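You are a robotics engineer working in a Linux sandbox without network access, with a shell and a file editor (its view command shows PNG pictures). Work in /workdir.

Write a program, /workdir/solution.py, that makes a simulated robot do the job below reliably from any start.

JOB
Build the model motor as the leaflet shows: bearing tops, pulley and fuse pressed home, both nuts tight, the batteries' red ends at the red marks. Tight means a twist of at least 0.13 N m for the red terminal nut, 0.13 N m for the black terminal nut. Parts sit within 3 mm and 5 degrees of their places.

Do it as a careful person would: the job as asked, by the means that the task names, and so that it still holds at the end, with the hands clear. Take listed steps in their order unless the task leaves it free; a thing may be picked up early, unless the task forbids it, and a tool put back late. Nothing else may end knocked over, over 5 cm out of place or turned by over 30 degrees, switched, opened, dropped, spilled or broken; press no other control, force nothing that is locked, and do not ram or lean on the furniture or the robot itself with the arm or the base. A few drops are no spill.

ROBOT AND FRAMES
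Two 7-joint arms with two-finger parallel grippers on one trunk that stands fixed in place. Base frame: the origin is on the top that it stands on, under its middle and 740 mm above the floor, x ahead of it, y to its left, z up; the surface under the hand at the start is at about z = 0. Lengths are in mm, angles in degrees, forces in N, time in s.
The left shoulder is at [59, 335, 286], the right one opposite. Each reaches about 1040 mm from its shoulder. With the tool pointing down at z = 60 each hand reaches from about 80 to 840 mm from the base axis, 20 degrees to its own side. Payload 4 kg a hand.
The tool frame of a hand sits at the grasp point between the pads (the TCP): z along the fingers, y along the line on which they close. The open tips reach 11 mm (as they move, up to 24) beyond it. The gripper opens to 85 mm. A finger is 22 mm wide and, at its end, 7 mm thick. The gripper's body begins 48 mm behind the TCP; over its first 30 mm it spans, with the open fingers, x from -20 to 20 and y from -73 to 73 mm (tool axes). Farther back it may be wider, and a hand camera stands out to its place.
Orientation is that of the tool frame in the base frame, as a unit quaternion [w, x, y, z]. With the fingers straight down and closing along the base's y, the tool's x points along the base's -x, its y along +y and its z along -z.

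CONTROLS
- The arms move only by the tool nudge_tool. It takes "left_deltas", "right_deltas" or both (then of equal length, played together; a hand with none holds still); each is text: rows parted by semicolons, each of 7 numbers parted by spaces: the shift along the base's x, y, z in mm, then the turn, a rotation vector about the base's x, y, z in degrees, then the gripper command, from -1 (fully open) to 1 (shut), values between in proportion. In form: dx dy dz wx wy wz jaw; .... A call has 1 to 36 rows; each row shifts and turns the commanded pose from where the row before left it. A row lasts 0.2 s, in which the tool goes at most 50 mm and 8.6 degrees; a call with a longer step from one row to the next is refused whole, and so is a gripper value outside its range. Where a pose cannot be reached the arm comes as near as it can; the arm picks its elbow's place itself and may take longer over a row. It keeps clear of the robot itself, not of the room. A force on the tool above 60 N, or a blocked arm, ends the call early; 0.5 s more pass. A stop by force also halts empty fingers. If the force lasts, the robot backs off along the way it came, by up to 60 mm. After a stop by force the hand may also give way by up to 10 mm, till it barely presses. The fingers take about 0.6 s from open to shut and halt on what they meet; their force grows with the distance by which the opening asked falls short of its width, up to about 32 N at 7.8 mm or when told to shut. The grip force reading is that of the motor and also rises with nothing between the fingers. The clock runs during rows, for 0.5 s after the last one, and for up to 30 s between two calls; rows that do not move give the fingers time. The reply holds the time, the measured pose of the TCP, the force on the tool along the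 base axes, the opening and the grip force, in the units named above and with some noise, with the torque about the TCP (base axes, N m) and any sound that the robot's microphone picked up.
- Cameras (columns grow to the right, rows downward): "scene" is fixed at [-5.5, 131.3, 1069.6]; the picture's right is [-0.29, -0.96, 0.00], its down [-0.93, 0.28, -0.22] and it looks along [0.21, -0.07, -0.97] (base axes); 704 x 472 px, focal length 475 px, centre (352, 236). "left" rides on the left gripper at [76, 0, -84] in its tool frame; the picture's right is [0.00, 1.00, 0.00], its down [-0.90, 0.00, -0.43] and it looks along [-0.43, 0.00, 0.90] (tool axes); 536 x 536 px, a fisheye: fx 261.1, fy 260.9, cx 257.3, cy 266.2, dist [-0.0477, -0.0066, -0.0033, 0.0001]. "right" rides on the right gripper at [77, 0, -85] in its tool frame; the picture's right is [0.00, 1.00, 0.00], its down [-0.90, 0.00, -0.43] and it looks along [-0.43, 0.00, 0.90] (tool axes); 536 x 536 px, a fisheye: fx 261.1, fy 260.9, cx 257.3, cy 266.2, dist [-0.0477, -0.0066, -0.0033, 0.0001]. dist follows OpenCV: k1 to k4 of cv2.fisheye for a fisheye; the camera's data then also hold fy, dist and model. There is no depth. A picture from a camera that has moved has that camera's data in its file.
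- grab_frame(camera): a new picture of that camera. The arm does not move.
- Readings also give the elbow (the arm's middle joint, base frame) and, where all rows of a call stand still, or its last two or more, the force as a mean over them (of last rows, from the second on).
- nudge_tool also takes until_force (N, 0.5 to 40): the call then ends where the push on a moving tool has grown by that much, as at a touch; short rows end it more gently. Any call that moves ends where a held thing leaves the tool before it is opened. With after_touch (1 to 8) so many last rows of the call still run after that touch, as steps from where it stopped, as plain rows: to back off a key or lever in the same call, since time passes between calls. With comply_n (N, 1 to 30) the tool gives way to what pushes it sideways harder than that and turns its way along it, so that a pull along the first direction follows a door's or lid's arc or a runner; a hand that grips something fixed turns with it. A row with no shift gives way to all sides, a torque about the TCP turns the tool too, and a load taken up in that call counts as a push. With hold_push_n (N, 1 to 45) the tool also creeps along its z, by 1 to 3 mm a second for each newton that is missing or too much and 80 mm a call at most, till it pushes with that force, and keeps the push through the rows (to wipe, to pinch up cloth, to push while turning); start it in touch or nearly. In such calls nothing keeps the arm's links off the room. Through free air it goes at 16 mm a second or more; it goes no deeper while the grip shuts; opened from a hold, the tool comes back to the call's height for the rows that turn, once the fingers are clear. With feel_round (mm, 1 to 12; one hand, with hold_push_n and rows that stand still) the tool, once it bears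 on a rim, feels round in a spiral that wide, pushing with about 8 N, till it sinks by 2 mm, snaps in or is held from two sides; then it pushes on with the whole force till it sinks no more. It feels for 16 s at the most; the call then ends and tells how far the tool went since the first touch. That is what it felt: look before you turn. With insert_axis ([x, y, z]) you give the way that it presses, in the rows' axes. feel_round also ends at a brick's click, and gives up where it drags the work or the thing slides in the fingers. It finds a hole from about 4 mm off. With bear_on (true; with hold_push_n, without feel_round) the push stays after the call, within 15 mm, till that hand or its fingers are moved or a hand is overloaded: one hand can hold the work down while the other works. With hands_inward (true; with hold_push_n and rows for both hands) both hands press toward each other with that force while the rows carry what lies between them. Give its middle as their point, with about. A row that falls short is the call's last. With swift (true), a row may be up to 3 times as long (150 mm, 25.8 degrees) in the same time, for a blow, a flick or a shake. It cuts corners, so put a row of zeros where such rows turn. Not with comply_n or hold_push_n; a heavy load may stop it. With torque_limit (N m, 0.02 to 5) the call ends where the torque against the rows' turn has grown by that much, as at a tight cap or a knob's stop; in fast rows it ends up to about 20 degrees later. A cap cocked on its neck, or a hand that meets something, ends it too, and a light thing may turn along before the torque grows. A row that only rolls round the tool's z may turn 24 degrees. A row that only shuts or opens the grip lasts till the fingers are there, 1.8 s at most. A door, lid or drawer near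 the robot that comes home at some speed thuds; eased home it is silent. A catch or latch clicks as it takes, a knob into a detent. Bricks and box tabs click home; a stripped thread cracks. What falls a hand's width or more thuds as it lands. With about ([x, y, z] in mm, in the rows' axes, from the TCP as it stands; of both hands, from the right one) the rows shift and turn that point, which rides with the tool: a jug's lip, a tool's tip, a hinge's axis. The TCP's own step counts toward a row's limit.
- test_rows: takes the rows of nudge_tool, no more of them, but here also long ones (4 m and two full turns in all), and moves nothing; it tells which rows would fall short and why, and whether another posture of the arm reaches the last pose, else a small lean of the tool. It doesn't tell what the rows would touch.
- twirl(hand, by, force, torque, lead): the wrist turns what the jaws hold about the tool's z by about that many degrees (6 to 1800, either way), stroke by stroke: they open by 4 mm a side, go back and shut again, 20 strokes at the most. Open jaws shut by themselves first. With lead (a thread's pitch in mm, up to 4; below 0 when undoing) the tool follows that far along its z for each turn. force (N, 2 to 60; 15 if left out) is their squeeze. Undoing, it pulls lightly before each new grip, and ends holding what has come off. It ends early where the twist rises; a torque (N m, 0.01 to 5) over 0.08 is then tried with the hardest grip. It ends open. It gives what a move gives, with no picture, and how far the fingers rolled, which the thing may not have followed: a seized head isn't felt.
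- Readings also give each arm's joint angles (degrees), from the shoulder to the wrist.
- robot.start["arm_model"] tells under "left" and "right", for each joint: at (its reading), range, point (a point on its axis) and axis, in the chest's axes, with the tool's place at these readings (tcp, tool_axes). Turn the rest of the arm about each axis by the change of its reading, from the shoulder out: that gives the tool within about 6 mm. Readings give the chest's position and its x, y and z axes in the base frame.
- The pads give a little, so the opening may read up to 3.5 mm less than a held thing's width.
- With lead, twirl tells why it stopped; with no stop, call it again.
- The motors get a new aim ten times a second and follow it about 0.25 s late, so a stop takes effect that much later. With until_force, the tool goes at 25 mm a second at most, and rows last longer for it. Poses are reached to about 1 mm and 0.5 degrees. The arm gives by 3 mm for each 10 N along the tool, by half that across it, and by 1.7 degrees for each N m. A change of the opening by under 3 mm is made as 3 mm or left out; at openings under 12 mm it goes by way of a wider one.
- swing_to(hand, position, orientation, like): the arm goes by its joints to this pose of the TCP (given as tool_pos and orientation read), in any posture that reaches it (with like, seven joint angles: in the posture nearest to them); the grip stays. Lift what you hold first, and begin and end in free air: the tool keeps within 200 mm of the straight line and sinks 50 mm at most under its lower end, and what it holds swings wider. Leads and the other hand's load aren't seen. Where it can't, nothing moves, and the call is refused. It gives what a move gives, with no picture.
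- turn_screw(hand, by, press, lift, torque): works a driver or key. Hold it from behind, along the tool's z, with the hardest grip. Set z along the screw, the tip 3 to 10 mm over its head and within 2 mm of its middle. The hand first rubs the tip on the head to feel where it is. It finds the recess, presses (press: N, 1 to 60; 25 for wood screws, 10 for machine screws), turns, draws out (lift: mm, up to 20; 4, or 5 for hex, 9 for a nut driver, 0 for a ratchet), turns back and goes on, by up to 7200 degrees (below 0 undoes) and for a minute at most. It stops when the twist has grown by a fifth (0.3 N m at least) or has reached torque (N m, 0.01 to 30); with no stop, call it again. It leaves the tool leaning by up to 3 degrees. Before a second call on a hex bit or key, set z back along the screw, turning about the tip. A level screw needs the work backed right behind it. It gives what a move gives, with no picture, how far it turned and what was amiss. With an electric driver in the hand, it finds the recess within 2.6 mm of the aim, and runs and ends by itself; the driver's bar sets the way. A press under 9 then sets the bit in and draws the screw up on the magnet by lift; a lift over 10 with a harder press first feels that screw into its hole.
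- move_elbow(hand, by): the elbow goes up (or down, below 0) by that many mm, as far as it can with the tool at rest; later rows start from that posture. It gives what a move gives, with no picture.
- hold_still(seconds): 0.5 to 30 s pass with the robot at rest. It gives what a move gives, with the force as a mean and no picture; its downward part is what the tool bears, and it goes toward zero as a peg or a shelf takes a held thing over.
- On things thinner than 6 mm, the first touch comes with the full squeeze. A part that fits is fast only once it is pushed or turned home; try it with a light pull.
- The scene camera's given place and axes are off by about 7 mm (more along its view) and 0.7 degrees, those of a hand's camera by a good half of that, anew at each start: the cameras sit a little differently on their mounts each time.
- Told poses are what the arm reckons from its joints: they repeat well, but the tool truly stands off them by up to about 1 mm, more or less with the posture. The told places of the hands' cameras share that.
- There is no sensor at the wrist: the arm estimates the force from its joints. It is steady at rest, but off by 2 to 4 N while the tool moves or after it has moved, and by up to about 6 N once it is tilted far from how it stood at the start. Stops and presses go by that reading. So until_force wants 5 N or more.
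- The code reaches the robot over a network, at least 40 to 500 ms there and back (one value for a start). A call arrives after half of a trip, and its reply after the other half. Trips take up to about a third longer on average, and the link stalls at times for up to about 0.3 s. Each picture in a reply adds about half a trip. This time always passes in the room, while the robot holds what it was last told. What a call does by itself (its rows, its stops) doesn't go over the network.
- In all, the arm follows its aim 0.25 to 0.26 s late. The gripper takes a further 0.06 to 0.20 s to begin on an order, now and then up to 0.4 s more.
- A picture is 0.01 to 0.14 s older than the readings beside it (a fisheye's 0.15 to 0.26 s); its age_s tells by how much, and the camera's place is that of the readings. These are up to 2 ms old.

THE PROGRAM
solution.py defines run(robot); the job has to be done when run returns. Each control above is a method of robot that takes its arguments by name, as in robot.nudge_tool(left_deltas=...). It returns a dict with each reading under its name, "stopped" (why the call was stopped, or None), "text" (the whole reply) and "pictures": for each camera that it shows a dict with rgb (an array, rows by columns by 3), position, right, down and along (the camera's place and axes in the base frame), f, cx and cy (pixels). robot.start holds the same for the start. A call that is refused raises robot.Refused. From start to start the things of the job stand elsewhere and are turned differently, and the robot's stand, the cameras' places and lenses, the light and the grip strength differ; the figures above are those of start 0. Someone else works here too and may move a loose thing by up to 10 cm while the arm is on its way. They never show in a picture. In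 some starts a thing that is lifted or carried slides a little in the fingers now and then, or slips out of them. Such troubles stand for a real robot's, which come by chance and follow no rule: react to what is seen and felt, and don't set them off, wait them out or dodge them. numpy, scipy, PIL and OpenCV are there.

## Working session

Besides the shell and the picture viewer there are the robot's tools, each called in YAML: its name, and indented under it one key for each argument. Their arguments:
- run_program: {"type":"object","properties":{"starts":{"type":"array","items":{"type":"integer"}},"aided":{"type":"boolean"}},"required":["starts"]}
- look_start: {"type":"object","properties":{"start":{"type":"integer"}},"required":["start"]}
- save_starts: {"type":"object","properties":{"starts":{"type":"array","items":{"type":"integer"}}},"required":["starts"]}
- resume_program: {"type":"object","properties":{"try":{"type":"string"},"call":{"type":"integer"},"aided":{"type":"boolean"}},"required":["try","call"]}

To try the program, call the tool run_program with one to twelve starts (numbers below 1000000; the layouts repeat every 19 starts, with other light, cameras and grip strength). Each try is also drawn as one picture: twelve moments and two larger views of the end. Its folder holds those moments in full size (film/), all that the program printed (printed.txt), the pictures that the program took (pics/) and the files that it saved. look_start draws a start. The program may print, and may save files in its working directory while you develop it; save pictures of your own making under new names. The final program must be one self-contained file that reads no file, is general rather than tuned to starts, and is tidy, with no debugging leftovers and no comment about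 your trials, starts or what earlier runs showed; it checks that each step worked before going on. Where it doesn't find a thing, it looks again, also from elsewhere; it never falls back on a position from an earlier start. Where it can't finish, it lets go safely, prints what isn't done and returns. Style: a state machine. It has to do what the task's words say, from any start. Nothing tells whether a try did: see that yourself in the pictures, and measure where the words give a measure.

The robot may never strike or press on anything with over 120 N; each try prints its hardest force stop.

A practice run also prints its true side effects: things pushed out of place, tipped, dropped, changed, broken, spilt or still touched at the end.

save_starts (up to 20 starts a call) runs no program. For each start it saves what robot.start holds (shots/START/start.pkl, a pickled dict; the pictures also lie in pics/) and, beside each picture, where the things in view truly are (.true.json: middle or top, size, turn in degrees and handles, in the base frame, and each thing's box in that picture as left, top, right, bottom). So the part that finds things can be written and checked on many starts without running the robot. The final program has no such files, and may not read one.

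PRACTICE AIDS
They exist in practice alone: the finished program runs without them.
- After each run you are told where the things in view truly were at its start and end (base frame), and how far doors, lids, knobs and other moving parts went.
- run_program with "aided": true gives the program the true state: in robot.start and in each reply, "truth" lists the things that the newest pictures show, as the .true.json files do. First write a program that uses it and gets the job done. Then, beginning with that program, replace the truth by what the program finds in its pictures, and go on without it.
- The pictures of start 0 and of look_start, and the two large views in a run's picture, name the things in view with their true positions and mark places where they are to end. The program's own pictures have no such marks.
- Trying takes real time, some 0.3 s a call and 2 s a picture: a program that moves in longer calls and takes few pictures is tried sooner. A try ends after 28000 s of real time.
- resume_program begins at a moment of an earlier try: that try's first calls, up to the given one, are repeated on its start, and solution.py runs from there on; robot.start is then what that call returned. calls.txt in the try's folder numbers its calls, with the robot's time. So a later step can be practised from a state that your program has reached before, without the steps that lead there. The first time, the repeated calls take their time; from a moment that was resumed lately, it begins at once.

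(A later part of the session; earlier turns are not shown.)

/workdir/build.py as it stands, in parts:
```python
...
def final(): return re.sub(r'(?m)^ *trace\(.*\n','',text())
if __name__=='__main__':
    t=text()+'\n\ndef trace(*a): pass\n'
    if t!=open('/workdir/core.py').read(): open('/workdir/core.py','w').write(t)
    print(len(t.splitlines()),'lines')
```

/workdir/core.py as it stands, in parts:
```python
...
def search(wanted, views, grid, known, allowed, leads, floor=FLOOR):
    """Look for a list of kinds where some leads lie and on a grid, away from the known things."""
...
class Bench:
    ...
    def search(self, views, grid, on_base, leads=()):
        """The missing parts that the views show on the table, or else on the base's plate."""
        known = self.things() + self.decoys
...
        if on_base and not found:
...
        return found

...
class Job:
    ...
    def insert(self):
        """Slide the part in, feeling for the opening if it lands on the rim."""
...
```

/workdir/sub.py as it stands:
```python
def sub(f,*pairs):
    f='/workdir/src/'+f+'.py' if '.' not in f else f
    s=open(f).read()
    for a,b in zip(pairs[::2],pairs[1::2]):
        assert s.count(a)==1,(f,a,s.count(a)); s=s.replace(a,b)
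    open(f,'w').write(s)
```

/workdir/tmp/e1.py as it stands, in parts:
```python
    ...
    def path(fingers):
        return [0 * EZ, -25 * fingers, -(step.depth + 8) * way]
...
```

```bash
cd /workdir && cat src/i_bench.py src/j_grasp.py
```

```text
# ---------------------------------------------------------------------------
# What is known of the things on the table, and the looks that keep it up to date
# ---------------------------------------------------------------------------

CLUTTER_HEIGHT, SEATED = 12.0, 2.6
LOOKING = [downward(yaw, lean) for yaw in range(0, 360, 30) for lean in (0, 12, 30)]
ALL_ROUND = [downward(yaw, lean) @ turn(EX, roll) for yaw in range(0, 360, 30)
             for lean, roll in ((0, 0), (12, 0), (35, 0), (10, 25), (10, -25))]


def around(point, reach, cell=3):
    return Grid(np.asarray(point) - reach, np.asarray(point) + reach, cell)


def level(frame):
    return pose((*frame[:2, 3], 0), turn(EZ, heading(frame[:3, 0])))


class Bench:
    """The base with what is built on it, the loose parts, and the other things in the way."""

    def __init__(self, room):
        self.room = room
        self.base, self.loose, self.built = None, [], {}
        self.views, self.decoys = [], []
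        self.ground = Grid((-30, -1000), (640, 760), 3)
        self.rough = np.ones(self.ground.size, bool)
        self.fixtures = NOTHING

    def placed(self, step):
        return Part(step.kind, self.base.frame @ self.built[step.name])

    def goal(self, step):
        """The frame that a step's part is to have, given how the part that takes it stands."""
        seat = step.seat
        if step.host in self.built:
            change = self.built[step.host] @ inverse(STEP[step.host].seat)
            seat = pose((*apply(change, seat[:3, 3])[:2], seat[2, 3]), level(change)[:3, :3] @ seat[:3, :3])
        return self.base.frame @ seat

    def way(self, step):
        return self.base.frame[:3, :3] @ step.way

    def is_pinned(self, step):
        """Whether a later step's part has been built over the seat of this one."""
        lifted = Part(step.kind, shifted(self.goal(step), 8 * EZ))
        return any(self.placed(later).share_in(lifted) > 0
                   for later in STEPS[STEPS.index(step) + 1:] if later.name in self.built)

    def things(self, but=None):
        """The base and all parts; but may name one of them, or a step, to be left out."""
        return ([thing for thing in (self.base, *self.loose) if thing is not None and thing is not but]
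                + [self.placed(step) for step in STEPS if step.name in self.built and step is not but])

    def blockers(self, but=None):
        return [thing.blocker for thing in self.things(but)]

    def missing(self):
        wanted = [step.kind for step in STEPS if step.name not in self.built]
        for part in self.loose:
            if part.kind in wanted:
                wanted.remove(part.kind)
        return wanted

    def obstacles(self, point, reach, but=None):
        """Points on all solid things that a hand working at a point could meet."""
        points = np.vstack([self.fixtures] + [thing.cloud for thing in self.things(but)])
        distances = np.linalg.norm(points - point, axis=1)
        points = points[(distances < reach) & (points[:, 2] > 0.2 * distances - 10)]
        points = points[np.argsort(-points[:, 2])]
        return points[np.unique(np.round(points / 2).astype(int) @ (1 << 24, 1 << 12, 1), return_index=True)[1]]

    def clutter(self, view, point):
        """Points on the rims, nests and cloths that a view shows round a point."""
        points = around(point, 60, 1.5).points(CLUTTER_HEIGHT - 4).reshape(-1, 3)
        points = points[sample(view.roughness, view.project(points)) > 0.06]
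        behind = view.at_height(view.project(points), TABLE)
        points = points[view.sees(behind, [(thing.kind.shape, thing.frame, 2.5) for thing in self.things()])]
        return np.vstack([points * (1, 1, 0) + EZ * z for z in (CLUTTER_HEIGHT - 5, CLUTTER_HEIGHT)])

    def on_table(self, point):
        return self.room.leeway(point) > 0 and np.hypot(*(self.room.fixed[:, :2] - point[:2]).T).min() > 35

    def on_base(self, point):
        return (np.abs(apply(inverse(self.base.frame), point))[:2] < BASE.shape.high[:2]).all()

    # Looking

    def look_at(self, point, distance, arms=None, rotations=LOOKING, unlike=(), others=None):
        """Take a picture of a point with an empty hand, if possible from another side than the
        given views and not from behind the others; None if no hand can."""
        point = np.asarray(point, float)
        obstacles = self.obstacles(point, 400)
        options = []
        for arm in (arm for arm in arms or self.room.arms if not len(arm.load)):
            for cost, tool, joints in self.room.viewpoints(arm, point, distance, rotations):
                camera = tool @ arm.mount
                turned = min((gap(camera, v.camera)[1] for v in unlike), default=0)
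                aside = min((slope(unit(camera[:3, 3] - point), unit(v.eye - point)) for v in unlike), default=0)
                cost += self.room.is_parked(arm) - min(turned, 70) / 15 - min(aside, 25) / 7
                cost += 5 * any(shape.hides(*(apply(inverse(frame), p) for p in (camera[:3, 3], [point])), 3)[0]
                                for shape, frame, _ in others or ())
                options.append((cost, arm, tool, joints))
        options.sort(key=lambda option: option[0])
        clear = (o for o in options if hand_clearance(o[2], FULL_OPENING, obstacles) > 15)
        for _, arm, tool, joints in itertools.islice(clear, 5):
            with suppress(Refusal):
                self.room.rise(arm)
                arm.open_to(FULL_OPENING)
                self.room.travel(arm, tool, joints)
                return arm.look()
        return None

    def look_twice(self, point, distance=170, earlier=(), others=None):
        """Pictures of a point from two more sides, added to the earlier ones."""
        views = list(earlier)
        for _ in range(2):
            views += filter(None, [self.look_at(point, distance, unlike=views, others=others)])
        if not views:
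            raise Refusal("no camera can be brought there")
        return views

    def sweep(self, places, distance=260):
        """Add pictures of those of the places that are on the table to the views."""
        for x, y in places:
            if self.room.sides[0] + 110 < y < self.room.sides[1] - 110:
                self.views = self.views[-27:] + list(filter(None, [self.look_at((x, y, 0), distance)]))

    # The base

    def find_base(self, views):
        """Search the views, one at a time, for the base; tells whether it was found."""
        grid, found = Grid((60, -600), (540, 600), 8), []
        for place in itertools.islice(filter(self.on_table, spots(BASE, views, grid, TABLE)), 3):
            for view in best_views(views, place, 80, 2):
                found += [locate_base(view, frame) for frame in guesses(BASE, [view], place, TABLE)]
        trace('find_base', [(round(f.support, 2), np.round(f.frame[:3, 3])) for f in found])
        best = max(found, key=lambda f: f.support, default=None)
        if best is None or best.support < 0.35:
            return False
        self.base = Part(BASE, level(best.frame))
        return True

    def track_base(self, views, others=()):
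        """Refit the base in new views; tells whether it still stands about where it did."""
        others = [*others, *self.blockers(self.base)]
        for doubt in (2.5, 8):
            found = fit(BASE.shape, self.base.frame, views, (doubt, doubt, 1, 0.3, 0.3, doubt),
                        reaches(views, self.base.middle, doubt), others, level(self.base.frame))
            trace('base', round(found.support, 2), np.round(found.frame[:3, 3] - self.base.frame[:3, 3], 2), round(found.frame[2, 3], 1))
            if found.support > (0.4 if gap(found.frame, self.base.frame)[0] < 1.5 else 0.5):
                self.base.frame = found.frame
                return True
        return False

    def regain_base(self):
        """Find the base again after it has been moved."""
        views = self.look_twice(self.base.middle, 260)
        if not (self.find_base(views) and self.track_base(self.look_twice(self.base.middle, 200))):
            raise Trouble("the base is not to be seen")

    def calibrate(self, arm):
        """Learn how an arm's camera sits by looking at the base from several sides."""
        views = []
        for _ in range(9):
            view = self.look_at(apply(self.base.frame, EZ * PLATE), 185, [arm], ALL_ROUND, views)
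            if view is not None and locate_base(view, self.base.frame).support < 0.4:
                before = self.base.frame
                if self.find_base([view]) and gap(before, self.base.frame)[0] > 8:
                    views, self.views = [view], []
            elif view is not None:
                views.append(view)
            frame = calibrate(arm.lens, views, self.base.frame) if len(views) >= 5 else None
            if frame is not None:
                self.base.frame, arm.calibrated = frame, True
                self.views += views
                return
        raise Trouble(f"the {arm.name} camera could not be calibrated on the base")

    # The loose parts

    def search(self, views, grid, on_base, leads=()):
        """The missing parts that the views show on the table, or else on the base's plate."""
        known = self.things() + self.decoys
        found = search(self.missing(), views, grid, known, self.on_table, leads)
        if on_base and not found:
            found = search(self.missing(), views, grid, known[1:], self.on_base, leads, PLATE + 2)
        return found

    def seek(self, on_base=False):
        """Search the views for the parts that are still missing."""
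        while self.missing() and self.views:
            found = self.search(self.views, self.ground, on_base)
            self.loose += found
            if not found:
                break

    def examine(self, part):
        """Look closely at a doubtful part from two sides, and keep what is found there."""
        self.loose.remove(part)
        with suppress(Refusal):
            views = self.look_twice(part.middle)
            for thing in self.search(views, around(part.middle, 130), self.on_base(part.middle), [part]):
                if np.linalg.norm(thing.middle - part.middle) < 25 and thing.score > 0.5:
                    thing.score = max(thing.score, SURE)
                if thing.score >= SURE:
                    self.loose.append(thing)
        if not any(thing.overlaps(part) for thing in self.loose):
            self.decoys.append(part)

    def map_ground(self):
        """Note where the table is not known to be bare, and the stands that the armature lies on."""
        rough, weights = self.ground.mosaic(self.views, 3, lambda v: np.float32(v.roughness > 0.035))
        table = self.ground.mosaic(self.views, 0, lambda v: v.likeness("table"))[0]
        self.rough = (rough > 0.25) | (weights < 0.02) | (table < 0.4)
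        for part in self.loose:
            if part.kind is ARMATURE and ARMATURE.foot(part.frame) > 7:
                self.fixtures = apply(pose(part.frame[:3, 3], level(part.frame)[:3, :3]), STANDS.cloud)

    def free_spots(self, part, count=3):
        """Places on bare ground, well apart, where a part may be set down; the handiest first."""
        taken = self.rough.copy()
        for points in [self.fixtures] + [thing.cloud for thing in self.things()]:
            taken[self.ground.cells(points)] = True
        room = cv2.distanceTransform(np.uint8(~taken), cv2.DIST_L2, 5) * self.ground.cell - part.kind.shape.radius
        points = self.ground.points(TABLE)
        merit = np.where(room > 8, np.minimum(room, 45) - np.hypot(points[..., 0] - 300, 0.4 * points[..., 1]) / 6, -np.inf)
        found = []
        while len(found) < count and np.isfinite(merit.max()):
            found.append(points.reshape(-1, 3)[merit.argmax()])
            merit[np.linalg.norm(points - found[-1], axis=2) < 130] = -np.inf
        return found

    # The built parts

    def check(self, step, views, last_seen, finished):
        """Measure a part that should be in its seat; gives whether it is, and the best fit.

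        A part that is not yet finished may stand short of its seat."""
        kind, way, others = step.kind, self.way(step), self.blockers(step)
        goal = self.goal(step)
        last_seen, slack = kind.nearest(last_seen, goal), 0.0 if finished else 6.0
        marks = corners(kind.shape.low, kind.shape.high)

        def error(frame):
            misses = apply(kind.nearest(frame, goal), marks) - apply(goal, marks)
            return np.linalg.norm(misses + way * np.clip(-misses.mean(0) @ way, 0, slack), axis=1).max()
        fits = [fit(kind.shape, start, views, spread, (5, 3, 2, 1.5), others, basis=self.base.frame[:3, :3])
                for start, spread in ((goal, (0.6, 0.6, 0.15, 0.3, 0.3, 1)), (last_seen, (2, 2, 2, 2, 2, 3)),
                                      (shifted(goal, -4 * way), (2, 2, 2, 2, 2, 3)))]
        possible = [f for f in fits[1:] if (f.frame - goal)[:3] @ (*kind.shape.middle, 1) @ way < 1.5]
        best = max([fits[0], *possible], key=lambda f: f.support * (1.15 if f is fits[0] else 1))
        trace('check', step.name, [(round(f.support, 2), round(error(f.frame), 1)) for f in fits], np.round(apply(inverse(self.base.frame), kind.nearest(best.frame, goal)[:3, 3]) - step.seat[:3, 3], 1))
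        seated = is_borne_out(best) and error(best.frame) < SEATED
        if seated:
            self.built[step.name] = inverse(self.base.frame) @ kind.nearest(best.frame, goal)
        return seated, best


# ---------------------------------------------------------------------------
# Choosing a grasp that suits both the place where a part lies and the place where it goes
# ---------------------------------------------------------------------------

# A bearing is one orientation of the tool in a part's frame, with many places for the TCP.
Bearing = namedtuple("Bearing", "rotation width places costs")
Stand = namedtuple("Stand", "frame opening joints")
Plan = namedtuple("Plan", "cost arm grasp width pick place")

HOVER, STEEPEST, AMPLE = 45.0, 68.0, 6.0


def clearances(rotation, places, width, points):
    """The hand's distance from the points, up to AMPLE, for TCP places in the plane between its pads."""
    local, shifts = (points - places[0]) @ rotation, (places - places[0]) @ rotation
    x, y, z = local[:, 0], np.abs(local[:, 1]), local[:, 2]
    (x0, _, z0), (x1, _, z1) = shifts.min(0) - AMPLE, shifts.max(0) + AMPLE
    least = np.full(len(places), AMPLE)
    for low, high in hand_boxes(round(2 * width) / 2):
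        near = ((z < high[2] + z1) & (z > low[2] + z0) & (y > low[1] - AMPLE) & (y < high[1] + AMPLE)
                & (x < high[0] + x1) & (x > low[0] + x0))
        if near.any():
            middle, half = (low + high) / 2, (high - low) / 2
            out = np.maximum(np.abs(x[near] - middle[0] - shifts[:, :1]) - half[0],
                             np.abs(z[near] - middle[2] - shifts[:, 2:]) - half[2])
            least = np.minimum(least, np.maximum(out, np.abs(y[near] - middle[1]) - half[1]).min(1))
    return least


@lru_cache(None)
def bearings(kind):
    """The ways to hold a part, costed by how firm each is."""
    found = []
    for (axis, *bounds, basis), sign, angle in itertools.product(kind.grips, BOTH, np.arange(0, 360, 7.5)):
        (low, high), centre = np.array(bounds, float).T, kind.shape.skin[0].mean(0) @ basis
        middle, width = (low + high) / 2, high[axis] - low[axis]
        face = np.array(list(itertools.product(
            *([middle[k]] if k == axis else ticks(low[k], high[k], (high - low).max() / 20) for k in range(3)))))
        y = sign * np.eye(3)[axis]
        rotation = axes(y, turn(y, angle) @ np.roll(y, 1))
        x, _, z = ((face - middle) @ rotation).T
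        offset, depth = (a.reshape(-1, 1) for a in np.meshgrid(
            np.linspace(-1, 1, 17) * (x.max() + 7), np.geomspace(2.6, min(np.ptp(z) + 8, 22), 16)))
        inside = np.minimum(PAD_HALF_WIDTH - np.abs(x - offset), z.min() + depth - z)
        share = (inside > 0) / np.maximum((inside > 0).sum(1, keepdims=True), 1)
        touch = share @ face
        spread = np.sqrt(np.maximum(share @ (face ** 2).sum(1) - (touch ** 2).sum(1), 0))
        deepest = ((z.min() + depth - z) * (inside > 0)).max(1)
        costs = ((2.5 + 0.12 * np.linalg.norm((touch - centre)[:, :2], axis=1)) / (spread + 0.5)
                 + 0.025 * np.abs(share @ x - offset[:, 0]) + np.maximum(6 - inside.max(1), 0) / 8
                 + 1.5 * np.maximum(1 - deepest / 16, 0) ** 2 + 0.002 * depth[:, 0] + max(width - 60, 0) / 40)
        places = middle + np.hstack([offset, 0 * offset, z.min() + depth - fingertip(width)]) @ rotation.T
        rotation, places = basis @ rotation, places @ basis.T
        usable = (inside.max(1) > 2) & (clearances(rotation, places, width + 2, kind.shape.cloud) > 0)
        if usable.any():
            found.append(Bearing(rotation, width, places[usable], costs[usable]))
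    return found


class Station:
    """One end of a carry: the frames that the part may have there, and what is in the way.

    path lists where the open hand is on its way there, each as a distance back along its fingers
    and a shift; coaxial asks for a tool that stands on the part's upright axis."""

    def __init__(self, room, frames, floor, points, clutter, plays, path, coaxial=False):
        self.room, self.frames, self.floor, self.coaxial = room, np.array(frames), floor, coaxial
        self.points, self.clutter, self.plays, self.path = points, clutter, plays, path

    def leaning(self, bearing):
        """For each frame, a cost for a tool that does not point straight down; inf if it leans too far."""
        camera_side, closing, fingers = (self.frames[:, 2, :3] @ bearing.rotation).T
        lean = np.degrees(np.arccos(np.clip(-fingers, -1, 1)))
        cost = 0.8 * (lean / 45) ** 2 + lean / 300 + 4 * np.abs(closing) + 0.3 * np.maximum(-camera_side, 0)
        return np.where((lean < (3 if self.coaxial else STEEPEST)) & (np.abs(closing) < 0.45), cost, np.inf)

    def nearness(self, frame, bearing):
        """For each place of a bearing, a cost for nearness to other things, and the best opening."""
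        rotation, places = frame[:3, :3] @ bearing.rotation, apply(frame, bearing.places)
        lowest = (hand_corners(bearing.width) @ rotation[2]).min() + places[:, 2] - self.floor
        usable = (lowest > 0.6) & ((np.hypot(*bearing.places[:, :2].T) < 0.5) | (not self.coaxial))
        shut = clearances(rotation, places, bearing.width, self.points)
        swept = np.vstack([self.points] + [self.points + back * rotation[:, 2] - shift for back, shift in self.path])
        openings, costs = np.minimum(bearing.width + np.array(self.plays), FULL_OPENING), []
        for rank, opening in enumerate(openings):
            clear = np.minimum(shut, clearances(rotation, places, opening, swept))
            low = np.minimum(*(clearances(rotation, places, w, self.clutter) for w in (bearing.width, opening)))
            cost = (1.2 * (1 - clear / AMPLE) ** 2 + 1.5 * np.clip(1 - low / 2, 0, 2.5)
                    + 0.1 * np.maximum(2.5 - lowest, 0) + 0.15 * rank)
            costs.append(np.where(usable & (clear > 0.6), cost, np.inf))
        return np.min(costs, 0), openings[np.argmin(costs, 0)]

    def stands(self, bearing, arms, limit):
        """For each arm: the least cost at each place of a bearing, and the stand that gives it."""
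        leaning = self.leaning(bearing)
        frames, leaning = self.frames[leaning < limit], leaning[leaning < limit]
        tools = frames @ pose(bearing.places[bearing.costs.argmin()], bearing.rotation)
        known, result = {}, {}
        for arm in arms if len(frames) else []:
            joints, strain = self.room.postures(arm, tools)
            least = leaning + 0.5 * strain
            costs, stands = np.full(len(bearing.costs), np.inf), np.full(len(bearing.costs), None)
            for i in np.argsort(least):
                if least[i] >= min(limit, (costs + bearing.costs - bearing.costs.min()).min() + 0.2):
                    break
                if i not in known:
                    known[i] = self.nearness(frames[i], bearing)
                for k in np.flatnonzero(least[i] + known[i][0] < costs):
                    costs[k], stands[k] = least[i] + known[i][0][k], Stand(frames[i], known[i][1][k], joints[i])
            if np.isfinite(costs).any():
                result[arm] = costs, stands
        return result


def plan_carry(kind, source, target, arms, limit=np.inf):
    """The cheapest plan to take a part from one station to another, or None."""
    options = [(b.costs.min(), source.leaning(b).min(), target.leaning(b).min(), b) for b in bearings(kind)]
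    best = None
    for hold, lean_here, lean_there, bearing in sorted(options, key=lambda option: sum(option[:3])):
        if hold + lean_here + lean_there >= limit:
            break
        there = target.stands(bearing, arms, limit - hold - lean_here)
        for arm, (costs, picks) in source.stands(bearing, list(there), limit - hold - lean_there).items():
            total = bearing.costs + costs + there[arm][0]
            k = total.argmin()
            grasp, ends = pose(bearing.places[k], bearing.rotation), (picks[k], there[arm][1][k])
            if total[k] < limit and all(source.room.can_back(arm, end.joints, end.frame @ grasp, back)
                                        for end, back in zip(ends, (HOVER, 15))):
                best, limit = Plan(total[k], arm, grasp, bearing.width, *ends), total[k] - 0.02
    return best


def pick_station(bench, part, clutter=NOTHING):
    """Where a part lies: the hand comes straight down, then along its fingers."""
    path = [(HOVER / 2, 0), (HOVER, 0), (HOVER, 30 * EZ)]
    return Station(bench.room, part.kind.variants(part.frame), max(part.kind.foot(part.frame), 0),
                   np.vstack([bench.obstacles(part.middle, 230, part), part.bumps]), clutter, (14, 8), path)


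def seat_station(bench, step, part):
    """Where a part goes on the motor: it comes along the step's way, and the hand leaves backward."""
    way, goal = bench.way(step), bench.goal(step)
    path = [(25, 0), (0, -(step.depth + 8) * way)]
    return Station(bench.room, step.kind.spins(shifted(goal, -step.drop * way)), 2.0,
                   bench.obstacles(goal[:3, 3], 230, part), NOTHING, (7,), path, step.finish == "tighten")


def table_station(bench, part, frames, floor=0.5):
    """A free spot where a part may be set down in one of the given frames."""
    spot = apply(frames[0], part.kind.shape.middle)
    return Station(bench.room, frames, floor, bench.obstacles(spot, 230, part), NOTHING, (10,), [(HOVER, 0)])


def lying(kind, rest, spot):
    """The frames of a part that rests on a spot, turned any way."""
    frames = []
    for alike in kind.alike:
        if all(slope((rest @ alike[:3, :3])[2], frame[2, :3]) > 1 for frame in frames):
            frames += [kind.resting(turn(EZ, yaw) @ rest, spot) @ alike for yaw in range(0, 360, 15)]
    return frames


def layings(bench, part):
    """Lists of frames for a part on free spots: as it may be stood, and as it lies now."""
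    kind, square = part.kind, part.kind.steadied(part.frame, 40)
    rests = list(kind.stands)
    if square is not None and all(gap(kind.nearest(frame, square), square)[1] > 20
                                  for rest in rests for frame in lying(kind, rest, (0, 0, 0))):
        rests.append(square[:3, :3])
    return [lying(kind, rest, spot) for rest, spot in itertools.product(rests, bench.free_spots(part))]


def stops(bench, part, target, limit):
    """Stations on the table from which a part can be carried to a target, with the cost of that."""
    kind = part.kind
    for frames in layings(bench, part):
        for _ in range(2):
            plan = frames and plan_carry(kind, table_station(bench, part, frames), target, bench.room.arms, limit)
            if not plan:
                break
            apart = np.array([gap(kind.nearest(frame, plan.pick.frame), plan.pick.frame)[1] for frame in frames])
            trace('stop', np.round(frames[0][2, :3]), np.round(frames[0][:2, 3]), round(plan.cost, 2))
            yield plan.cost, table_station(bench, part, list(itertools.compress(frames, apart < 5)))
            frames = list(itertools.compress(frames, apart > 20))


def plan_route(bench, part, source, seat, toll):
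    """The first carry on a part's cheapest way to its seat, and whether it ends there.

    The part may be set down on the table up to twice, at a toll, to be taken anew. If even so
    there is no way, any carry to a free spot will do for a start."""
    def risk(cost):
        return share * cost + 1.5 * max(cost - 5.5, 0)

    targets, best, least = [(0.0, seat)], None, np.inf
    for share, enough in ((1.0, 3.2), (0.6, 5.6), (0.6, np.inf)):
        for ahead, target in targets:
            plan = plan_carry(part.kind, source, target, bench.room.arms, (least - ahead) / share)
            trace('first', round(ahead, 2), plan and round(plan.cost, 2))
            if plan is not None and ahead + risk(plan.cost) < least:
                best, least = (plan, target is seat), ahead + risk(plan.cost) - 0.1
        if least < np.inf and best[0].cost < enough or enough == np.inf:
            break
        targets = sorted(((ahead + risk(cost) + toll, stop) for ahead, target in targets[:1]
                          for cost, stop in stops(bench, part, target, (least - ahead - toll - 0.3) / share)),
                         key=lambda entry: entry[0])
    if least < np.inf:
        return best
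    plans = (plan_carry(part.kind, source, table_station(bench, part, frames), bench.room.arms)
             for frames in layings(bench, part))
    return next(filter(None, plans), None), False
```

```bash
cd /workdir && cat src/e_kit.py src/f_search.py
```

```text
# ---------------------------------------------------------------------------
# The kit: its parts, how they may lie and be held, and the steps of the leaflet
# ---------------------------------------------------------------------------

TABLE, TRAY, PLATE = 0.0, 5.0, 14.0
FLOOR = (TABLE + TRAY) / 2
AXIS_Y, AXIS_Z = 26.0, 57.7
BOTH = (-1, 1)

UPRIGHT = np.eye(3)
ON_FACE, ON_EDGE, ON_HEAD = turn(EY, 90), turn(EX, 90), turn(EX, 180)
HALF_TURNS = [UPRIGHT, turn(EZ, 180)]
FLIPS = HALF_TURNS + [turn(EX, 180), turn(EY, 180)]


# The pads close along one axis on the box between the x, y and z bounds, all taken in the axes of basis.
Grip = namedtuple("Grip", "axis x y z basis", defaults=(UPRIGHT,))


class Kind:
    """A kind of part.

    grips: the places where the pads may close on it; rests: the ways in which it may lie;
    alike: turns about its middle that leave it the same; round_axis: the axis about which any turn
    leaves it the same; stands: the rests in which it may be set down to be taken from above;
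    rigour: over 1 for a kind that is easily confused with other things, as a bearing top is with a label."""

    def __init__(self, name, colour, solids, grips, rests, alike=(UPRIGHT,), round_axis=None, spacing=1.2,
                 stands=(UPRIGHT,), rigour=1.0):
        self.name, self.colour, self.shape, self.rigour = name, colour, Shape(solids, spacing), rigour
        self.grips = [Grip(*grip) for grip in grips]
        self.rests, self.round_axis, self.stands = rests, round_axis, list(stands)
        self.waist = min(min(self.shape.high - self.shape.low) / 2, 16)
        middle = pose(self.shape.middle)
        self.alike = [middle @ pose(rotation=r) @ inverse(middle) for r in alike]

    @cached_property
    def lies(self):
        """For each rest, frames turned all ways about the vertical, the coloured faces over the origin."""
        step = min(np.degrees(3 * self.shape.spacing / self.shape.radius), 10)
        anchor = self.shape.skin[0][self.shape.skin[2] == self.colour].mean(0)
        lies = []
        for rest in self.rests:
            first = self.resting(rest, (0, 0, 0))
            first = shifted(first, -apply(first, anchor) * (1, 1, 0))
            same = [gap(self.nearest(pose(rotation=turn(EZ, a)) @ first, first), first)[1] < 1 for a in (90, 180)]
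            span = 1 if same[0] else 180 if same[1] else 360
            lies.append([pose(rotation=turn(EZ, yaw)) @ first for yaw in ticks(0, span, step)])
        return lies

    def spins(self, frame):
        """The frame turned about the part's round axis, if it has one; a lying part keeps y near level."""
        if self.round_axis is None:
            return [frame]
        axis, angles = frame[:3, :3] @ self.round_axis, range(0, 360, 15)
        if abs(axis[2]) < 0.9:
            frame = self.spun(frame, np.cross(EZ, axis))
            angles = [a + b for a in (0, 180) for b in (0, 4, -4, 8, -8, 15, -15, 24, -24)]
        return [frame @ pose(rotation=turn(self.round_axis, angle)) for angle in angles]

    def variants(self, frame):
        """All frames that describe the part standing at this frame."""
        return [spin for a in self.alike for spin in self.spins(frame @ a)]

    def spun(self, frame, y):
        """The frame turned about the round axis till its y axis is nearest to y."""
        local = y @ frame[:3, :3]
        angle = np.degrees(np.arctan2(np.cross(EY, local) @ self.round_axis, local[1]))
        return frame @ pose(rotation=turn(self.round_axis, angle))

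    def nearest(self, frame, goal):
        """Of all frames that describe the part standing at frame, the one most like goal."""
        frames = [frame @ a for a in self.alike]
        if self.round_axis is not None:
            frames = [self.spun(f, goal[:3, 1]) for f in frames]
        return min(frames, key=lambda f: gap(f, goal)[1])

    def steadied(self, frame, most=12):
        """The frame with its lean taken out, or None if the part leans by more than most."""
        lean = frame[2, :3]
        if self.round_axis is not None and abs(lean @ self.round_axis) < 0.7:
            upward = unit(lean - self.round_axis * (lean @ self.round_axis))
        else:
            upward = np.round(0.7 * lean)
        if not upward.any() or slope(lean, upward) > most:
            return None
        middle = pose(self.shape.middle)
        return frame @ middle @ twist(np.r_[0, 0, 0, np.cross(upward, lean)]) @ inverse(middle)

    def foot(self, frame):
        """The height of the part's lowest point."""
        return float((self.shape.cloud @ frame[2, :3]).min() + frame[2, 3])

    def resting(self, rotation, position):
        """The frame of the part with its middle over a position and its lowest point on it."""
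        drop = self.foot(pose(rotation=rotation))
        return pose(np.array(position, float) - [*(rotation @ self.shape.middle)[:2], drop], rotation)


def yoke_side(s):
    return ([Box((-19.8, 19.8), (35.5 * s, 38.2 * s), (0, 45), "steel"),
             Box((-17.8, 17.8), (22.5 * s, 33.5 * s), (3.2, 28.5), "dark")]
            + walls((0, 28 * s), (35.6, 11), 1.7, (3.2, 37.8), "dark"))


def magnet(name, colour):
    bounds = (-17, 17), (-5, 5), (0, 30)
    return Kind(name, colour, [Box(*bounds, colour)], [(1, *bounds), (0, *bounds)],
                [UPRIGHT, ON_EDGE, ON_FACE], FLIPS)


def nut(name, colour):
    return Kind(name, colour,
                [Cylinder(2, (0, 3.2), 6, colour), Cylinder(2, (3.2, 14.4), 9.3, colour),
                 disc((0, 0, 14.4), 2.6, EZ, "hole"), disc((0, 0, 0), 2.6, -EZ, "hole")],
                [(1, (0, 0), (-9.3, 9.3), (3.2, 14.4))],
                [UPRIGHT, ON_FACE, turn(EY, 45), turn(EY, 135), ON_HEAD], round_axis=EZ, spacing=1.0,
                stands=[UPRIGHT, ON_FACE])


def corner_grip(angle):
    """A grip across a diagonal of the fuse, to get it out of a narrow place."""
    basis = turn(EY, -angle)
    x, _, z = (np.array([(9.4 * np.sign(angle), 0, 12.2), (-7.3 * np.sign(angle), 0, -6.6)]) @ basis).T
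    return 0, sorted(x), (-1.5, 1.5), (z.mean() - 0.5, z.mean() + 0.5), basis


BASE = Kind(
    "base", "cream",
    [Box((-107.5, 107.5), (-74.5, 74.5), (0, PLATE), "cream", 8)]
    + walls((-24, AXIS_Y), (41, 78), 2.4, (PLATE, 18), "cream")
    + [wall for s in BOTH for wall in walls((62 * s, AXIS_Y), (10.8, 24.8), 2.7, (PLATE, 23), "cream")]
    + [wall for y in (62, -10) for wall in walls((32, y), (17, 17), 2.4, (PLATE, 18), "cream")]
    + [Cylinder(2, (PLATE, 67), 2.3, "metal", (32, y, 0)) for y in (62, -10)]
    + [wall for x in (-68, -6) for wall in walls((x, -52), (52.4, 28), 2.4, (PLATE, 22.6), "dark")]
    + [Box((x - 26.2, x + 26.2), (-66, -38), (PLATE, PLATE + 0.3), "dark") for x in (-68, -6)]
    + walls((56, -52), (15.6, 4.2), 2.5, (PLATE, 21.7), "dark")
    + [disc((52, 62, PLATE), 4.8, EZ, "red"), disc((52, -10, PLATE), 4.8, EZ, "dark")],
    [], [UPRIGHT], spacing=2.5)
YOKE = Kind("yoke", "steel", [Box((-19.8, 19.8), (-35.5, 35.5), (0, 3.2), "steel")] + yoke_side(1) + yoke_side(-1),
            [(1, (-20, 20), (-38.3, 38.3), (0, 45)), (1, (-19, 19), (20.8, 38.3), (3, 38)),
             (0, (-19.8, 19.8), (21, 38), (3, 38))],
            [UPRIGHT, ON_FACE, ON_EDGE, ON_HEAD], HALF_TURNS, spacing=1.8, stands=[UPRIGHT, ON_FACE])
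RED_MAGNET, BLUE_MAGNET = magnet("red magnet", "red"), magnet("blue magnet", "blue")
POST = Kind("bearing post", "blue",
            [Box((-5, 5), (-12, 12), (0, 9.2), "blue"), Box((-7, 7), (-16, 16), (9.2, 40.3), "blue")]
            + [Box((-7, 7), (3.2 * s, 16 * s), (40.3, 47), "blue") for s in BOTH]
            + [Cylinder(2, (47, 52.8), 2.1, "blue", (0, 10 * s, 0)) for s in BOTH],
            [(axis, (-7, 7), (-16, 16), (9.2, 47)) for axis in (0, 1)],
            [UPRIGHT, ON_FACE, ON_EDGE], HALF_TURNS)
ARMATURE = Kind("armature", "copper",
                [Cylinder(0, (-47, 110), 2.8, "metal"), Cylinder(0, (-18, 18), 18.9, "core"),
                 Cylinder(0, (-22, 22), 13.5, "copper"), Cylinder(0, (22, 46.2), 3.9, "sleeve"),
                 Cylinder(0, (46.2, 66.2), 7.9, "copper"), Cylinder(0, (-28, -25), 6, "white"),
                 Cylinder(0, (73.5, 76.5), 6, "white"), Cylinder(0, (94.5, 96.5), 5, "metal")],
                [(1, (46.2, 66.2), (-7.9, 7.9), (0, 0))],
                [UPRIGHT, turn(EY, 8)], round_axis=EX, spacing=1.5)
TOP = Kind("bearing top", "white",
           [Box((-6.5, 6.5), (-16.3, 16.3), (0, 12), "white", 4.7)]
           + [disc((0, 10 * s, 6 + 6 * t), 2.25, t * EZ, "hole") for s in BOTH for t in BOTH],
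           [(1, (-2, 2), (-16.3, 16.3), (0, 12)), (0, (-6.5, 6.5), (-11, 11), (0, 12))],
           [UPRIGHT, ON_FACE], FLIPS, spacing=1.0, rigour=1.35)
PULLEY = Kind("pulley", "orange",
              [Cylinder(2, (0, 3.5), 16, "orange"), Cylinder(2, (3.5, 9.7), 13, "orange"),
               Cylinder(2, (9.7, 13.2), 16, "orange"), disc((0, 0, 13.2), 3.4, EZ, "hole"),
               disc((0, 0, 0), 3.4, -EZ, "hole")],
              [(1, (0, 0), (-16, 16), (0, 13.2))], [UPRIGHT, ON_FACE], [UPRIGHT, ON_HEAD], EZ,
              stands=[ON_FACE])
HOLDER = Kind("brush holder", "brown",
              walls((0, 0), (5.8, 5.8), 5.1, (0, 48), "brown")
              + [Box((-4, 4), (8, 19.8), (39.5, 47.3), "brass"), Box((-3, 3), (19.8, 27), (40.5, 46.6), "dark")],
              [(0, (-8, 8), (-8, 8), (0, 48)), (1, (-8, 8), (-8, 8), (0, 38))],
              [UPRIGHT, ON_FACE, ON_FACE.T, ON_EDGE, turn(EX, -65), ON_HEAD], stands=[UPRIGHT, ON_FACE])
RED_NUT, BLACK_NUT = nut("red nut", "red"), nut("black nut", "dark")
FUSE = Kind("fuse", "yellow",
            [Box((-9.4, 9.4), (-3, 3), (0, 12.2), "yellow"), Box((-7.3, 7.3), (-1.5, 1.5), (-6.6, 0), "metal")],
            [(axis, (-9.4, 9.4), (-3, 3), (0, 12.2)) for axis in (0, 1)]
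            + [(2, (-7.3, 7.3), (-2, 2), (-6.6, 12.2))] + [corner_grip(s * a) for a in (30, 48, 66) for s in BOTH],
            [ON_EDGE, UPRIGHT, ON_HEAD, ON_FACE], HALF_TURNS, spacing=0.8, stands=[ON_EDGE])
BATTERY = Kind("battery", "green",
               [Cylinder(0, (-23.4, 11.3), 12.9, "green"), Cylinder(0, (11.3, 23.4), 12.9, "red"),
                Cylinder(0, (23.4, 25.8), 2.5, "metal")],
               [(1, (-23, 23), (-13, 13), (0, 0))], [UPRIGHT, ON_FACE.T], round_axis=EX, spacing=1.5)

# From the commutator's rear end to the outer face of a pulley that is home.
HUB_SPAN = 63.9

# The two stands that hold the armature in its tray, in the frame of the armature lying on them.
STANDS = Shape([Box((x - 4, x + 4), (-15, 15), (-24, 5), "dark") for x in (-36, 86)])

# seat: the part's frame on the base; depth: how far it slides in, along way; host: the step whose
# part takes it; finish: what is still to be done once it is there; drop: how far short of its
# seat it is let go.
Step = namedtuple("Step", "name kind seat depth host finish way drop", defaults=(None, None, -EZ, 0.0))

STEPS = [
    Step("yoke", YOKE, pose((-24, AXIS_Y, PLATE)), 4.0),
    Step("red magnet", RED_MAGNET, pose((-24, AXIS_Y + 28, 42.7)), 9.3, "yoke"),
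    Step("blue magnet", BLUE_MAGNET, pose((-24, AXIS_Y - 28, 42.7)), 9.3, "yoke"),
    Step("rear post", POST, pose((-62, AXIS_Y, 14.3)), 9.0),
    Step("front post", POST, pose((62, AXIS_Y, 14.3)), 9.0),
    Step("armature", ARMATURE, pose((-24.2, AXIS_Y, AXIS_Z)), 6.5),
    Step("rear bearing top", TOP, pose((-62, AXIS_Y, 61.5)), 6.0, "rear post", "press"),
    Step("front bearing top", TOP, pose((62, AXIS_Y, 61.5)), 6.0, "front post", "press"),
    Step("pulley", PULLEY, pose((72.5, AXIS_Y, AXIS_Z), ON_FACE), 13.0, "armature", "pinch", -EX, 1.5),
    Step("red side brush holder", HOLDER, pose((32, 62, PLATE), turn(EZ, 180)), 53.0),
    Step("black side brush holder", HOLDER, pose((32, -10, PLATE)), 53.0),
    Step("red nut", RED_NUT, pose((32, 62, 62)), 5.0, None, "tighten"),
    Step("black nut", BLACK_NUT, pose((32, -10, 62)), 5.0, None, "tighten"),
    Step("fuse", FUSE, pose((56, -52, 21.7)), 6.6, None, "press"),
    Step("rear battery", BATTERY, pose((-68.6, -52, 27.2)), 8.4, drop=2.0),
    Step("front battery", BATTERY, pose((-6.6, -52, 27.2)), 8.4, drop=2.0),
]
STEP = {step.name: step for step in STEPS}


# ---------------------------------------------------------------------------
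# Finding things in pictures
# ---------------------------------------------------------------------------

# The score from which a find needs no closer look.
SURE = 0.6


class Part:
    """A thing of the kit, where it was seen, and how well the pictures bore that out."""

    def __init__(self, kind, frame, score=1.0, trust=1.0):
        self.kind, self.frame, self.score, self.trust = kind, frame, score, trust
        self.misses, self.bumps = 0, np.zeros((0, 3))

    @property
    def middle(self):
        return apply(self.frame, self.kind.shape.middle)

    @property
    def cloud(self):
        return apply(self.frame, self.kind.shape.cloud)

    @property
    def blocker(self):
        return self.kind.shape, self.frame, 0.7

    def covers(self, point):
        return np.hypot(*(self.cloud[:, :2] - point[:2]).T).min() < 4

    def share_in(self, other):
        local = apply(inverse(other.frame) @ self.frame, self.kind.shape.skin[0][::7])
        return ((local > other.kind.shape.low) & (local < other.kind.shape.high)).all(1).mean()

    def overlaps(self, other):
        return max(self.share_in(other), other.share_in(self)) > 0.25


class Grid:
    """A level grid of square cells between two corners."""

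    def __init__(self, low, high, cell):
        self.low, self.cell = np.array(low[:2], float), cell
        self.size = (np.ceil((np.array(high[:2]) - self.low) / cell) + 1).astype(int)
        self.places = self.low + cell * np.indices(self.size).transpose(1, 2, 0)

    def points(self, z):
        return np.dstack([self.places, np.full(self.size, float(z))])

    def cells(self, points):
        return tuple(np.clip(np.round((points[..., :2] - self.low) / self.cell).astype(int), 0, self.size - 1).T)

    def mosaic(self, views, z, layer):
        """The mean over the views of layer(view), nearer views counting more, and its weight."""
        points, total, weights = self.points(z), 0.0, 1e-9
        for view in views:
            pixels = view.project(points)
            weight = (sample(view.clear, pixels) * view.in_picture(pixels)
                      * (300 / np.linalg.norm(points - view.eye, axis=2)) ** 6)
            total, weights = total + weight * sample(layer(view), pixels), weights + weight
        return total / weights, weights


def spots(kind, views, grid, floor):
    """The places on a grid where a patch of the kind's colour and size shows, the plainest first."""
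    size = np.sqrt(np.sort(kind.shape.high - kind.shape.low)[:2].prod())
    like, _ = grid.mosaic(views, floor + kind.waist, lambda v: v.likeness(kind.colour))
    sigma = 0.45 * size / grid.cell
    blob = cv2.GaussianBlur(like, None, sigma) - cv2.GaussianBlur(like, None, 2.5 * sigma)
    peaks = (blob > 0.05) & (blob >= cv2.dilate(blob, np.ones((5, 5))))
    alone = blob * (1 - cv2.GaussianBlur(like, None, 4 * sigma)) ** 3
    return grid.points(floor + kind.waist)[peaks][np.argsort(-alone[peaks])]


def best_views(views, point, radius, count):
    """The nearest views that show the surroundings of a point, each from another side if possible."""
    around = point + radius * np.array([EX, -EX, EY, -EY, 0 * EZ])
    options = [(np.linalg.norm(v.eye - point) * (1 + 1.5 * np.mean(~v.sees(around))), v)
               for v in views if v.sees(around).sum() >= 3]
    chosen = []
    while options and len(chosen) < count:
        def cost(option):
            apart = min((slope(unit(option[1].eye - point), unit(v.eye - point)) for v in chosen), default=25)
            return option[0] * (1.5 - min(apart, 25) / 50)
        best = min(options, key=cost)
        options.remove(best)
        if not chosen or best[0] < 2 * np.linalg.norm(chosen[0].eye - point):
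            chosen.append(best[1])
    return chosen


class Stencil:
    """Scores poses of a part near a point: its colours should show inside its outline, not round it."""

    def __init__(self, kind, views, point, play):
        self.kind, self.views, self.height = kind, views, point[2]
        cell = 1.9 * kind.shape.spacing
        reach = int(np.ceil(play / cell))
        extent = 2 * kind.shape.radius + (reach + 5) * cell
        self.grid = Grid(point - extent, point + extent, cell)
        self.shifts = np.indices((2 * reach + 1,) * 2).reshape(2, -1).T - reach
        self.names = [name for name in COLOURS if name in kind.shape.colours]
        self.labels = np.array([self.names.index(c) + 1 if c in COLOURS else -1 for c in kind.shape.skin[2]])
        self.layers = []
        for view in views:
            pixels = view.project(self.grid.points(self.height))
            layers = [sample(view.likeness(name), pixels) for name in [kind.colour] + self.names]
            self.layers.append(np.array(layers).ravel())

    def scores(self, frame):
        """The score for each shift of a frame."""
        points, total = apply(frame, self.kind.shape.skin[0]), 0.0
        offsets = self.shifts @ (self.grid.size[1], 1)
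        for view, layers in zip(self.views, self.layers):
            way = points - view.eye
            order = np.argsort(-np.einsum("nk,nk->n", way, way))
            drawn = np.zeros(self.grid.size, np.int16)
            drawn[self.grid.cells((view.eye + way * (self.height - view.eye[2]) / way[:, 2:])[order])] = self.labels[order]
            inside = np.flatnonzero(drawn > 0)
            ring = np.flatnonzero((cv2.dilate((drawn != 0).astype(np.uint8), np.ones((5, 5))) > 0) & (drawn == 0))
            inside = inside + drawn.ravel()[inside].astype(int) * drawn.size
            if len(inside):
                total = total + (layers.take(inside + offsets[:, None], mode="clip").mean(1)
                                 - layers.take(ring + offsets[:, None], mode="clip").mean(1))
        return total / len(self.views) + np.zeros(len(offsets))

    def best(self, frame):
        scores = self.scores(frame)
        shift = self.shifts[scores.argmax()] * self.grid.cell
        return Part(self.kind, shifted(frame, (*shift, 0)), float(scores.max()))


def guesses(kind, views, place, floor):
    """Rough poses for a part that lies near a place: up to two clearly different ones for each rest."""
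    stencil = Stencil(kind, views, np.array([*place[:2], floor + kind.waist]), 6 + 0.25 * kind.shape.radius)
    kept = []
    for lies in kind.lies:
        found = sorted((stencil.best(shifted(lie, (*place[:2], floor))) for lie in lies), key=lambda s: -s.score)
        apart = [s for s in found if gap(kind.nearest(s.frame, found[0].frame), found[0].frame)[1] > 50]
        kept += found[:1] + [s for s in apart[:1] if s.score > 0.85 * found[0].score]
    best = max(guess.score for guess in kept)
    return [guess.frame for guess in kept if guess.score > max(0.7 * best, 0.15)]


def reaches(views, point, doubt):
    """Search widths in pixels for a fit that starts up to doubt mm off."""
    first = max(doubt * view.focal[0] / np.linalg.norm(view.eye - point) for view in views)
    return np.geomspace(np.clip(first, 2.5, 12), 1.5, 4)


def locate_base(view, near):
    """The base's pose as one picture alone shows it, when it stands about at a frame."""
    start = Stencil(BASE, [view], apply(near, (0, 0, PLATE)), 10).best(near).frame
    for doubt, spread in ((7, (8, 8, 3, 1, 1, 4)), (2, (8, 8, 8, 3, 3, 3))):
        found = fit(BASE.shape, start, [view], spread, reaches([view], near[:3, 3], doubt))
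        start = found.frame
    return found


def calibrate(lens, views, near):
    """Find how a camera sits from views of the base from several sides; gives the base's pose.

    The lens is left as it was, and None is given, if the views do not agree."""
    fits = [(view, locate_base(view, near)) for view in views]
    seen = [(view.told, inverse(view.camera) @ found.frame) for view, found in fits if found.support > 0.5]
    marks = corners((-80, -60, PLATE), (80, 60, PLATE))[::2]

    def misses(x):
        base = apply(near @ twist(x[6:]), marks)
        return np.array([apply(told @ twist(x[:6]) @ relative, marks) - base for told, relative in seen])

    def residuals(x):
        base = near @ twist(x[6:])
        return np.r_[misses(x).ravel(), x[:3] / 20, x[3:6] * 30, base[2, 3], 300 * base[:2, 2]]

    if len(seen) < 4:
        return None
    solution = least_squares(residuals, np.zeros(12), loss="soft_l1", f_scale=0.4).x
    if np.median(np.abs(misses(solution))) > 0.5:
        return None
    lens.correction = twist(solution[:6])
    return near @ twist(solution[6:])


def settle(kind, views, frame, doubt, others=()):
    """Fit a lying part that is up to doubt mm off, first as it should rest, then more freely."""
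    middle = apply(frame, kind.shape.middle)
    rough = fit(kind.shape, frame, views, (4, 4, 3, 1, 1, 6), reaches(views, middle, doubt), others)
    return fit(kind.shape, rough.frame, views, (2, 2, 2, 4, 4, 4), (2.5, 2, 1.5), others)


def rate(kind, views, found):
    """How well colours and edges together bear out a fitted pose; very plain edges will do alone."""
    colours = Stencil(kind, views, apply(found.frame, kind.shape.middle), 0).scores(found.frame)[0]
    return float(max(colours, 1.5 * (found.support - 0.5), 0) * found.support) ** (kind.rigour / 2)


def identify(kind, views, place, floor, others=(), known=None, trust=1.0):
    """The best pose for a part of this kind near a place, or None.

    A known frame is tried too; its score is multiplied by trust."""
    near = best_views(views, place, 0.6 * kind.shape.radius, 2 if known is None else 3)
    found = []
    for frame in guesses(kind, near, place, floor) + ([] if known is None else [known]) if near else []:
        fitted = settle(kind, near, frame, 3 + 0.03 * kind.shape.radius, others)
        sunk = max(-kind.foot(fitted.frame) - 1.5, 0)
        unusual = max((fitted.frame @ a)[2, :3] @ kind.rests[0][2] for a in kind.alike) < 0.95
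        weight = np.exp(-sunk / 8 - 0.04 * unusual) * (trust if frame is known else 1)
        found.append(Part(kind, fitted.frame, weight * rate(kind, near, fitted)))
    return max(found, key=lambda s: s.score, default=None)


def steady(kind, views, frame, others):
    """The pose in which a part lies squarely on the table or a tray, if the views allow that."""
    square = kind.steadied(frame)
    if square is None:
        return frame
    fits = [(0.85, fit(kind.shape, frame, views, (2, 2, 2, 4, 4, 4), (2, 1.5), others))]
    for floor in (TABLE, TRAY):
        drop = floor - kind.foot(square)
        if abs(drop) < 4:
            fits.append((1 - (drop / 12) ** 2, fit(kind.shape, shifted(square, drop * EZ), views,
                                                   (2, 2, 0.12, 0.05, 0.05, 4), (4, 3, 2, 1.5), others)))
    trace('steady', [(round(f.support, 2), round(kind.foot(f.frame), 1)) for _, f in fits])
    return max(fits, key=lambda f: f[0] * f[1].support)[1].frame


def search(wanted, views, grid, known, allowed, leads, floor=FLOOR):
    """Look for a list of kinds where some leads lie and on a grid, away from the known things."""
    found, blockers = [], [thing.blocker for thing in known]
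    for kind in dict.fromkeys(wanted):
        places = [lead.middle for lead in leads if lead.kind is kind] + list(spots(kind, views, grid, floor))
        places = (p for p in places if allowed(p) and not any(thing.covers(p) for thing in known))
        count = wanted.count(kind)
        finds = filter(None, (identify(kind, views, place, floor, blockers) for place in places))
        for rank, part in enumerate(itertools.islice(finds, 20), 1):
            found.append(part)
            if rank >= 3 + 2 * count and sum(p.kind is kind and p.score >= SURE for p in found) >= count:
                break
    taken = []
    for part in sorted(found, key=lambda p: -p.score):
        if (part.score > 0.35 and sum(t.kind is part.kind for t in taken) < wanted.count(part.kind)
                and not any(part.overlaps(thing) for thing in [*known, *taken])):
            taken.append(part)
    return taken
```

```bash
cd /workdir && cat sub.py && python - <<'E'
from sub import sub
sub('h_room', "for lift in (10, 25):", "for lift in (10, 0, 18, 25, 35):")
sub('a_geom', "import itertools\n", '''"""Builds the model motor from its kit with a two-armed robot.

The parts are found by fitting their shapes to pictures from the hand cameras. A state machine
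(the class Job) then takes the leaflet's steps in order: it sights a part, plans a grasp, carries the
part to its seat, feels it in, makes it fast, and looks whether it sits there before it goes on.
"""

import itertools
''')
E
cat > tmp/lint.py <<'E'
import sys,ast,re,collections
sys.path.insert(0,'/workdir'); import build
t=build.final(); tree=ast.parse(t)
for i,l in enumerate(t.splitlines(),1):
    if len(l)>120: print('LONG',i,len(l),l.strip()[:90])
    if l!=l.rstrip(): print('WS',i)
    if re.search(r'trace|print\(|open\(|start \d|TODO',l): print('CHK',i,l.strip())
words=collections.Counter(re.findall(r'[A-Za-z_]\w*',t))
loads=collections.Counter()
for n in ast.walk(tree):
    if isinstance(n,ast.Name) and isinstance(n.ctx,ast.Load): loads[n.id]+=1
    if isinstance(n,ast.Attribute) and isinstance(n.ctx,ast.Load): loads[n.attr]+=1
for n in ast.walk(tree):
    if isinstance(n,(ast.FunctionDef,ast.ClassDef)) and not loads[n.name] and not n.name.startswith('__'): print('UNUSED def',n.name)
    if isinstance(n,ast.Attribute) and isinstance(n.ctx,ast.Store) and not loads[n.attr]: print('UNUSED attr',n.attr)
    if isinstance(n,ast.alias) and not loads[n.asname or n.name]: print('UNUSED import',n.name)
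    if isinstance(n,ast.FunctionDef):
        st={m.id for m in ast.walk(n) if isinstance(m,ast.Name) and isinstance(m.ctx,ast.Store)}|{a.arg for a in n.args.args}
        ld={m.id for m in ast.walk(n) if isinstance(m,ast.Name) and isinstance(m.ctx,ast.Load)}
        for v in st-ld-{'_','self'}: print('UNUSED local',n.name,v)
for n in tree.body:
    if isinstance(n,ast.Assign):
        for m in ast.walk(n):
            if isinstance(m,ast.Name) and isinstance(m.ctx,ast.Store) and not loads[m.id]: print('UNUSED global',m.id)
print(len(t.splitlines()))
E
./py tmp/lint.py
```

```text
def sub(f,*pairs):
    f='/workdir/src/'+f+'.py' if '.' not in f else f
    s=open(f).read()
    for a,b in zip(pairs[::2],pairs[1::2]):
        assert s.count(a)==1,(f,a,s.count(a)); s=s.replace(a,b)
    open(f,'w').write(s)
LONG 1038 123 drawn[self.grid.cells((view.eye + way * (self.height - view.eye[2]) / way[:, 2:])[order])]
LONG 1778 124 merit = np.where(room > 8, np.minimum(room, 45) - np.hypot(points[..., 0] - 300, 0.4 * poi
CHK 2049 print(f"{name}: {trouble}")
CHK 2543 print("Not done: " + ", ".join(undone) if undone else "The motor is built.")
UNUSED def press
UNUSED def pinch
UNUSED def tighten
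2548
```

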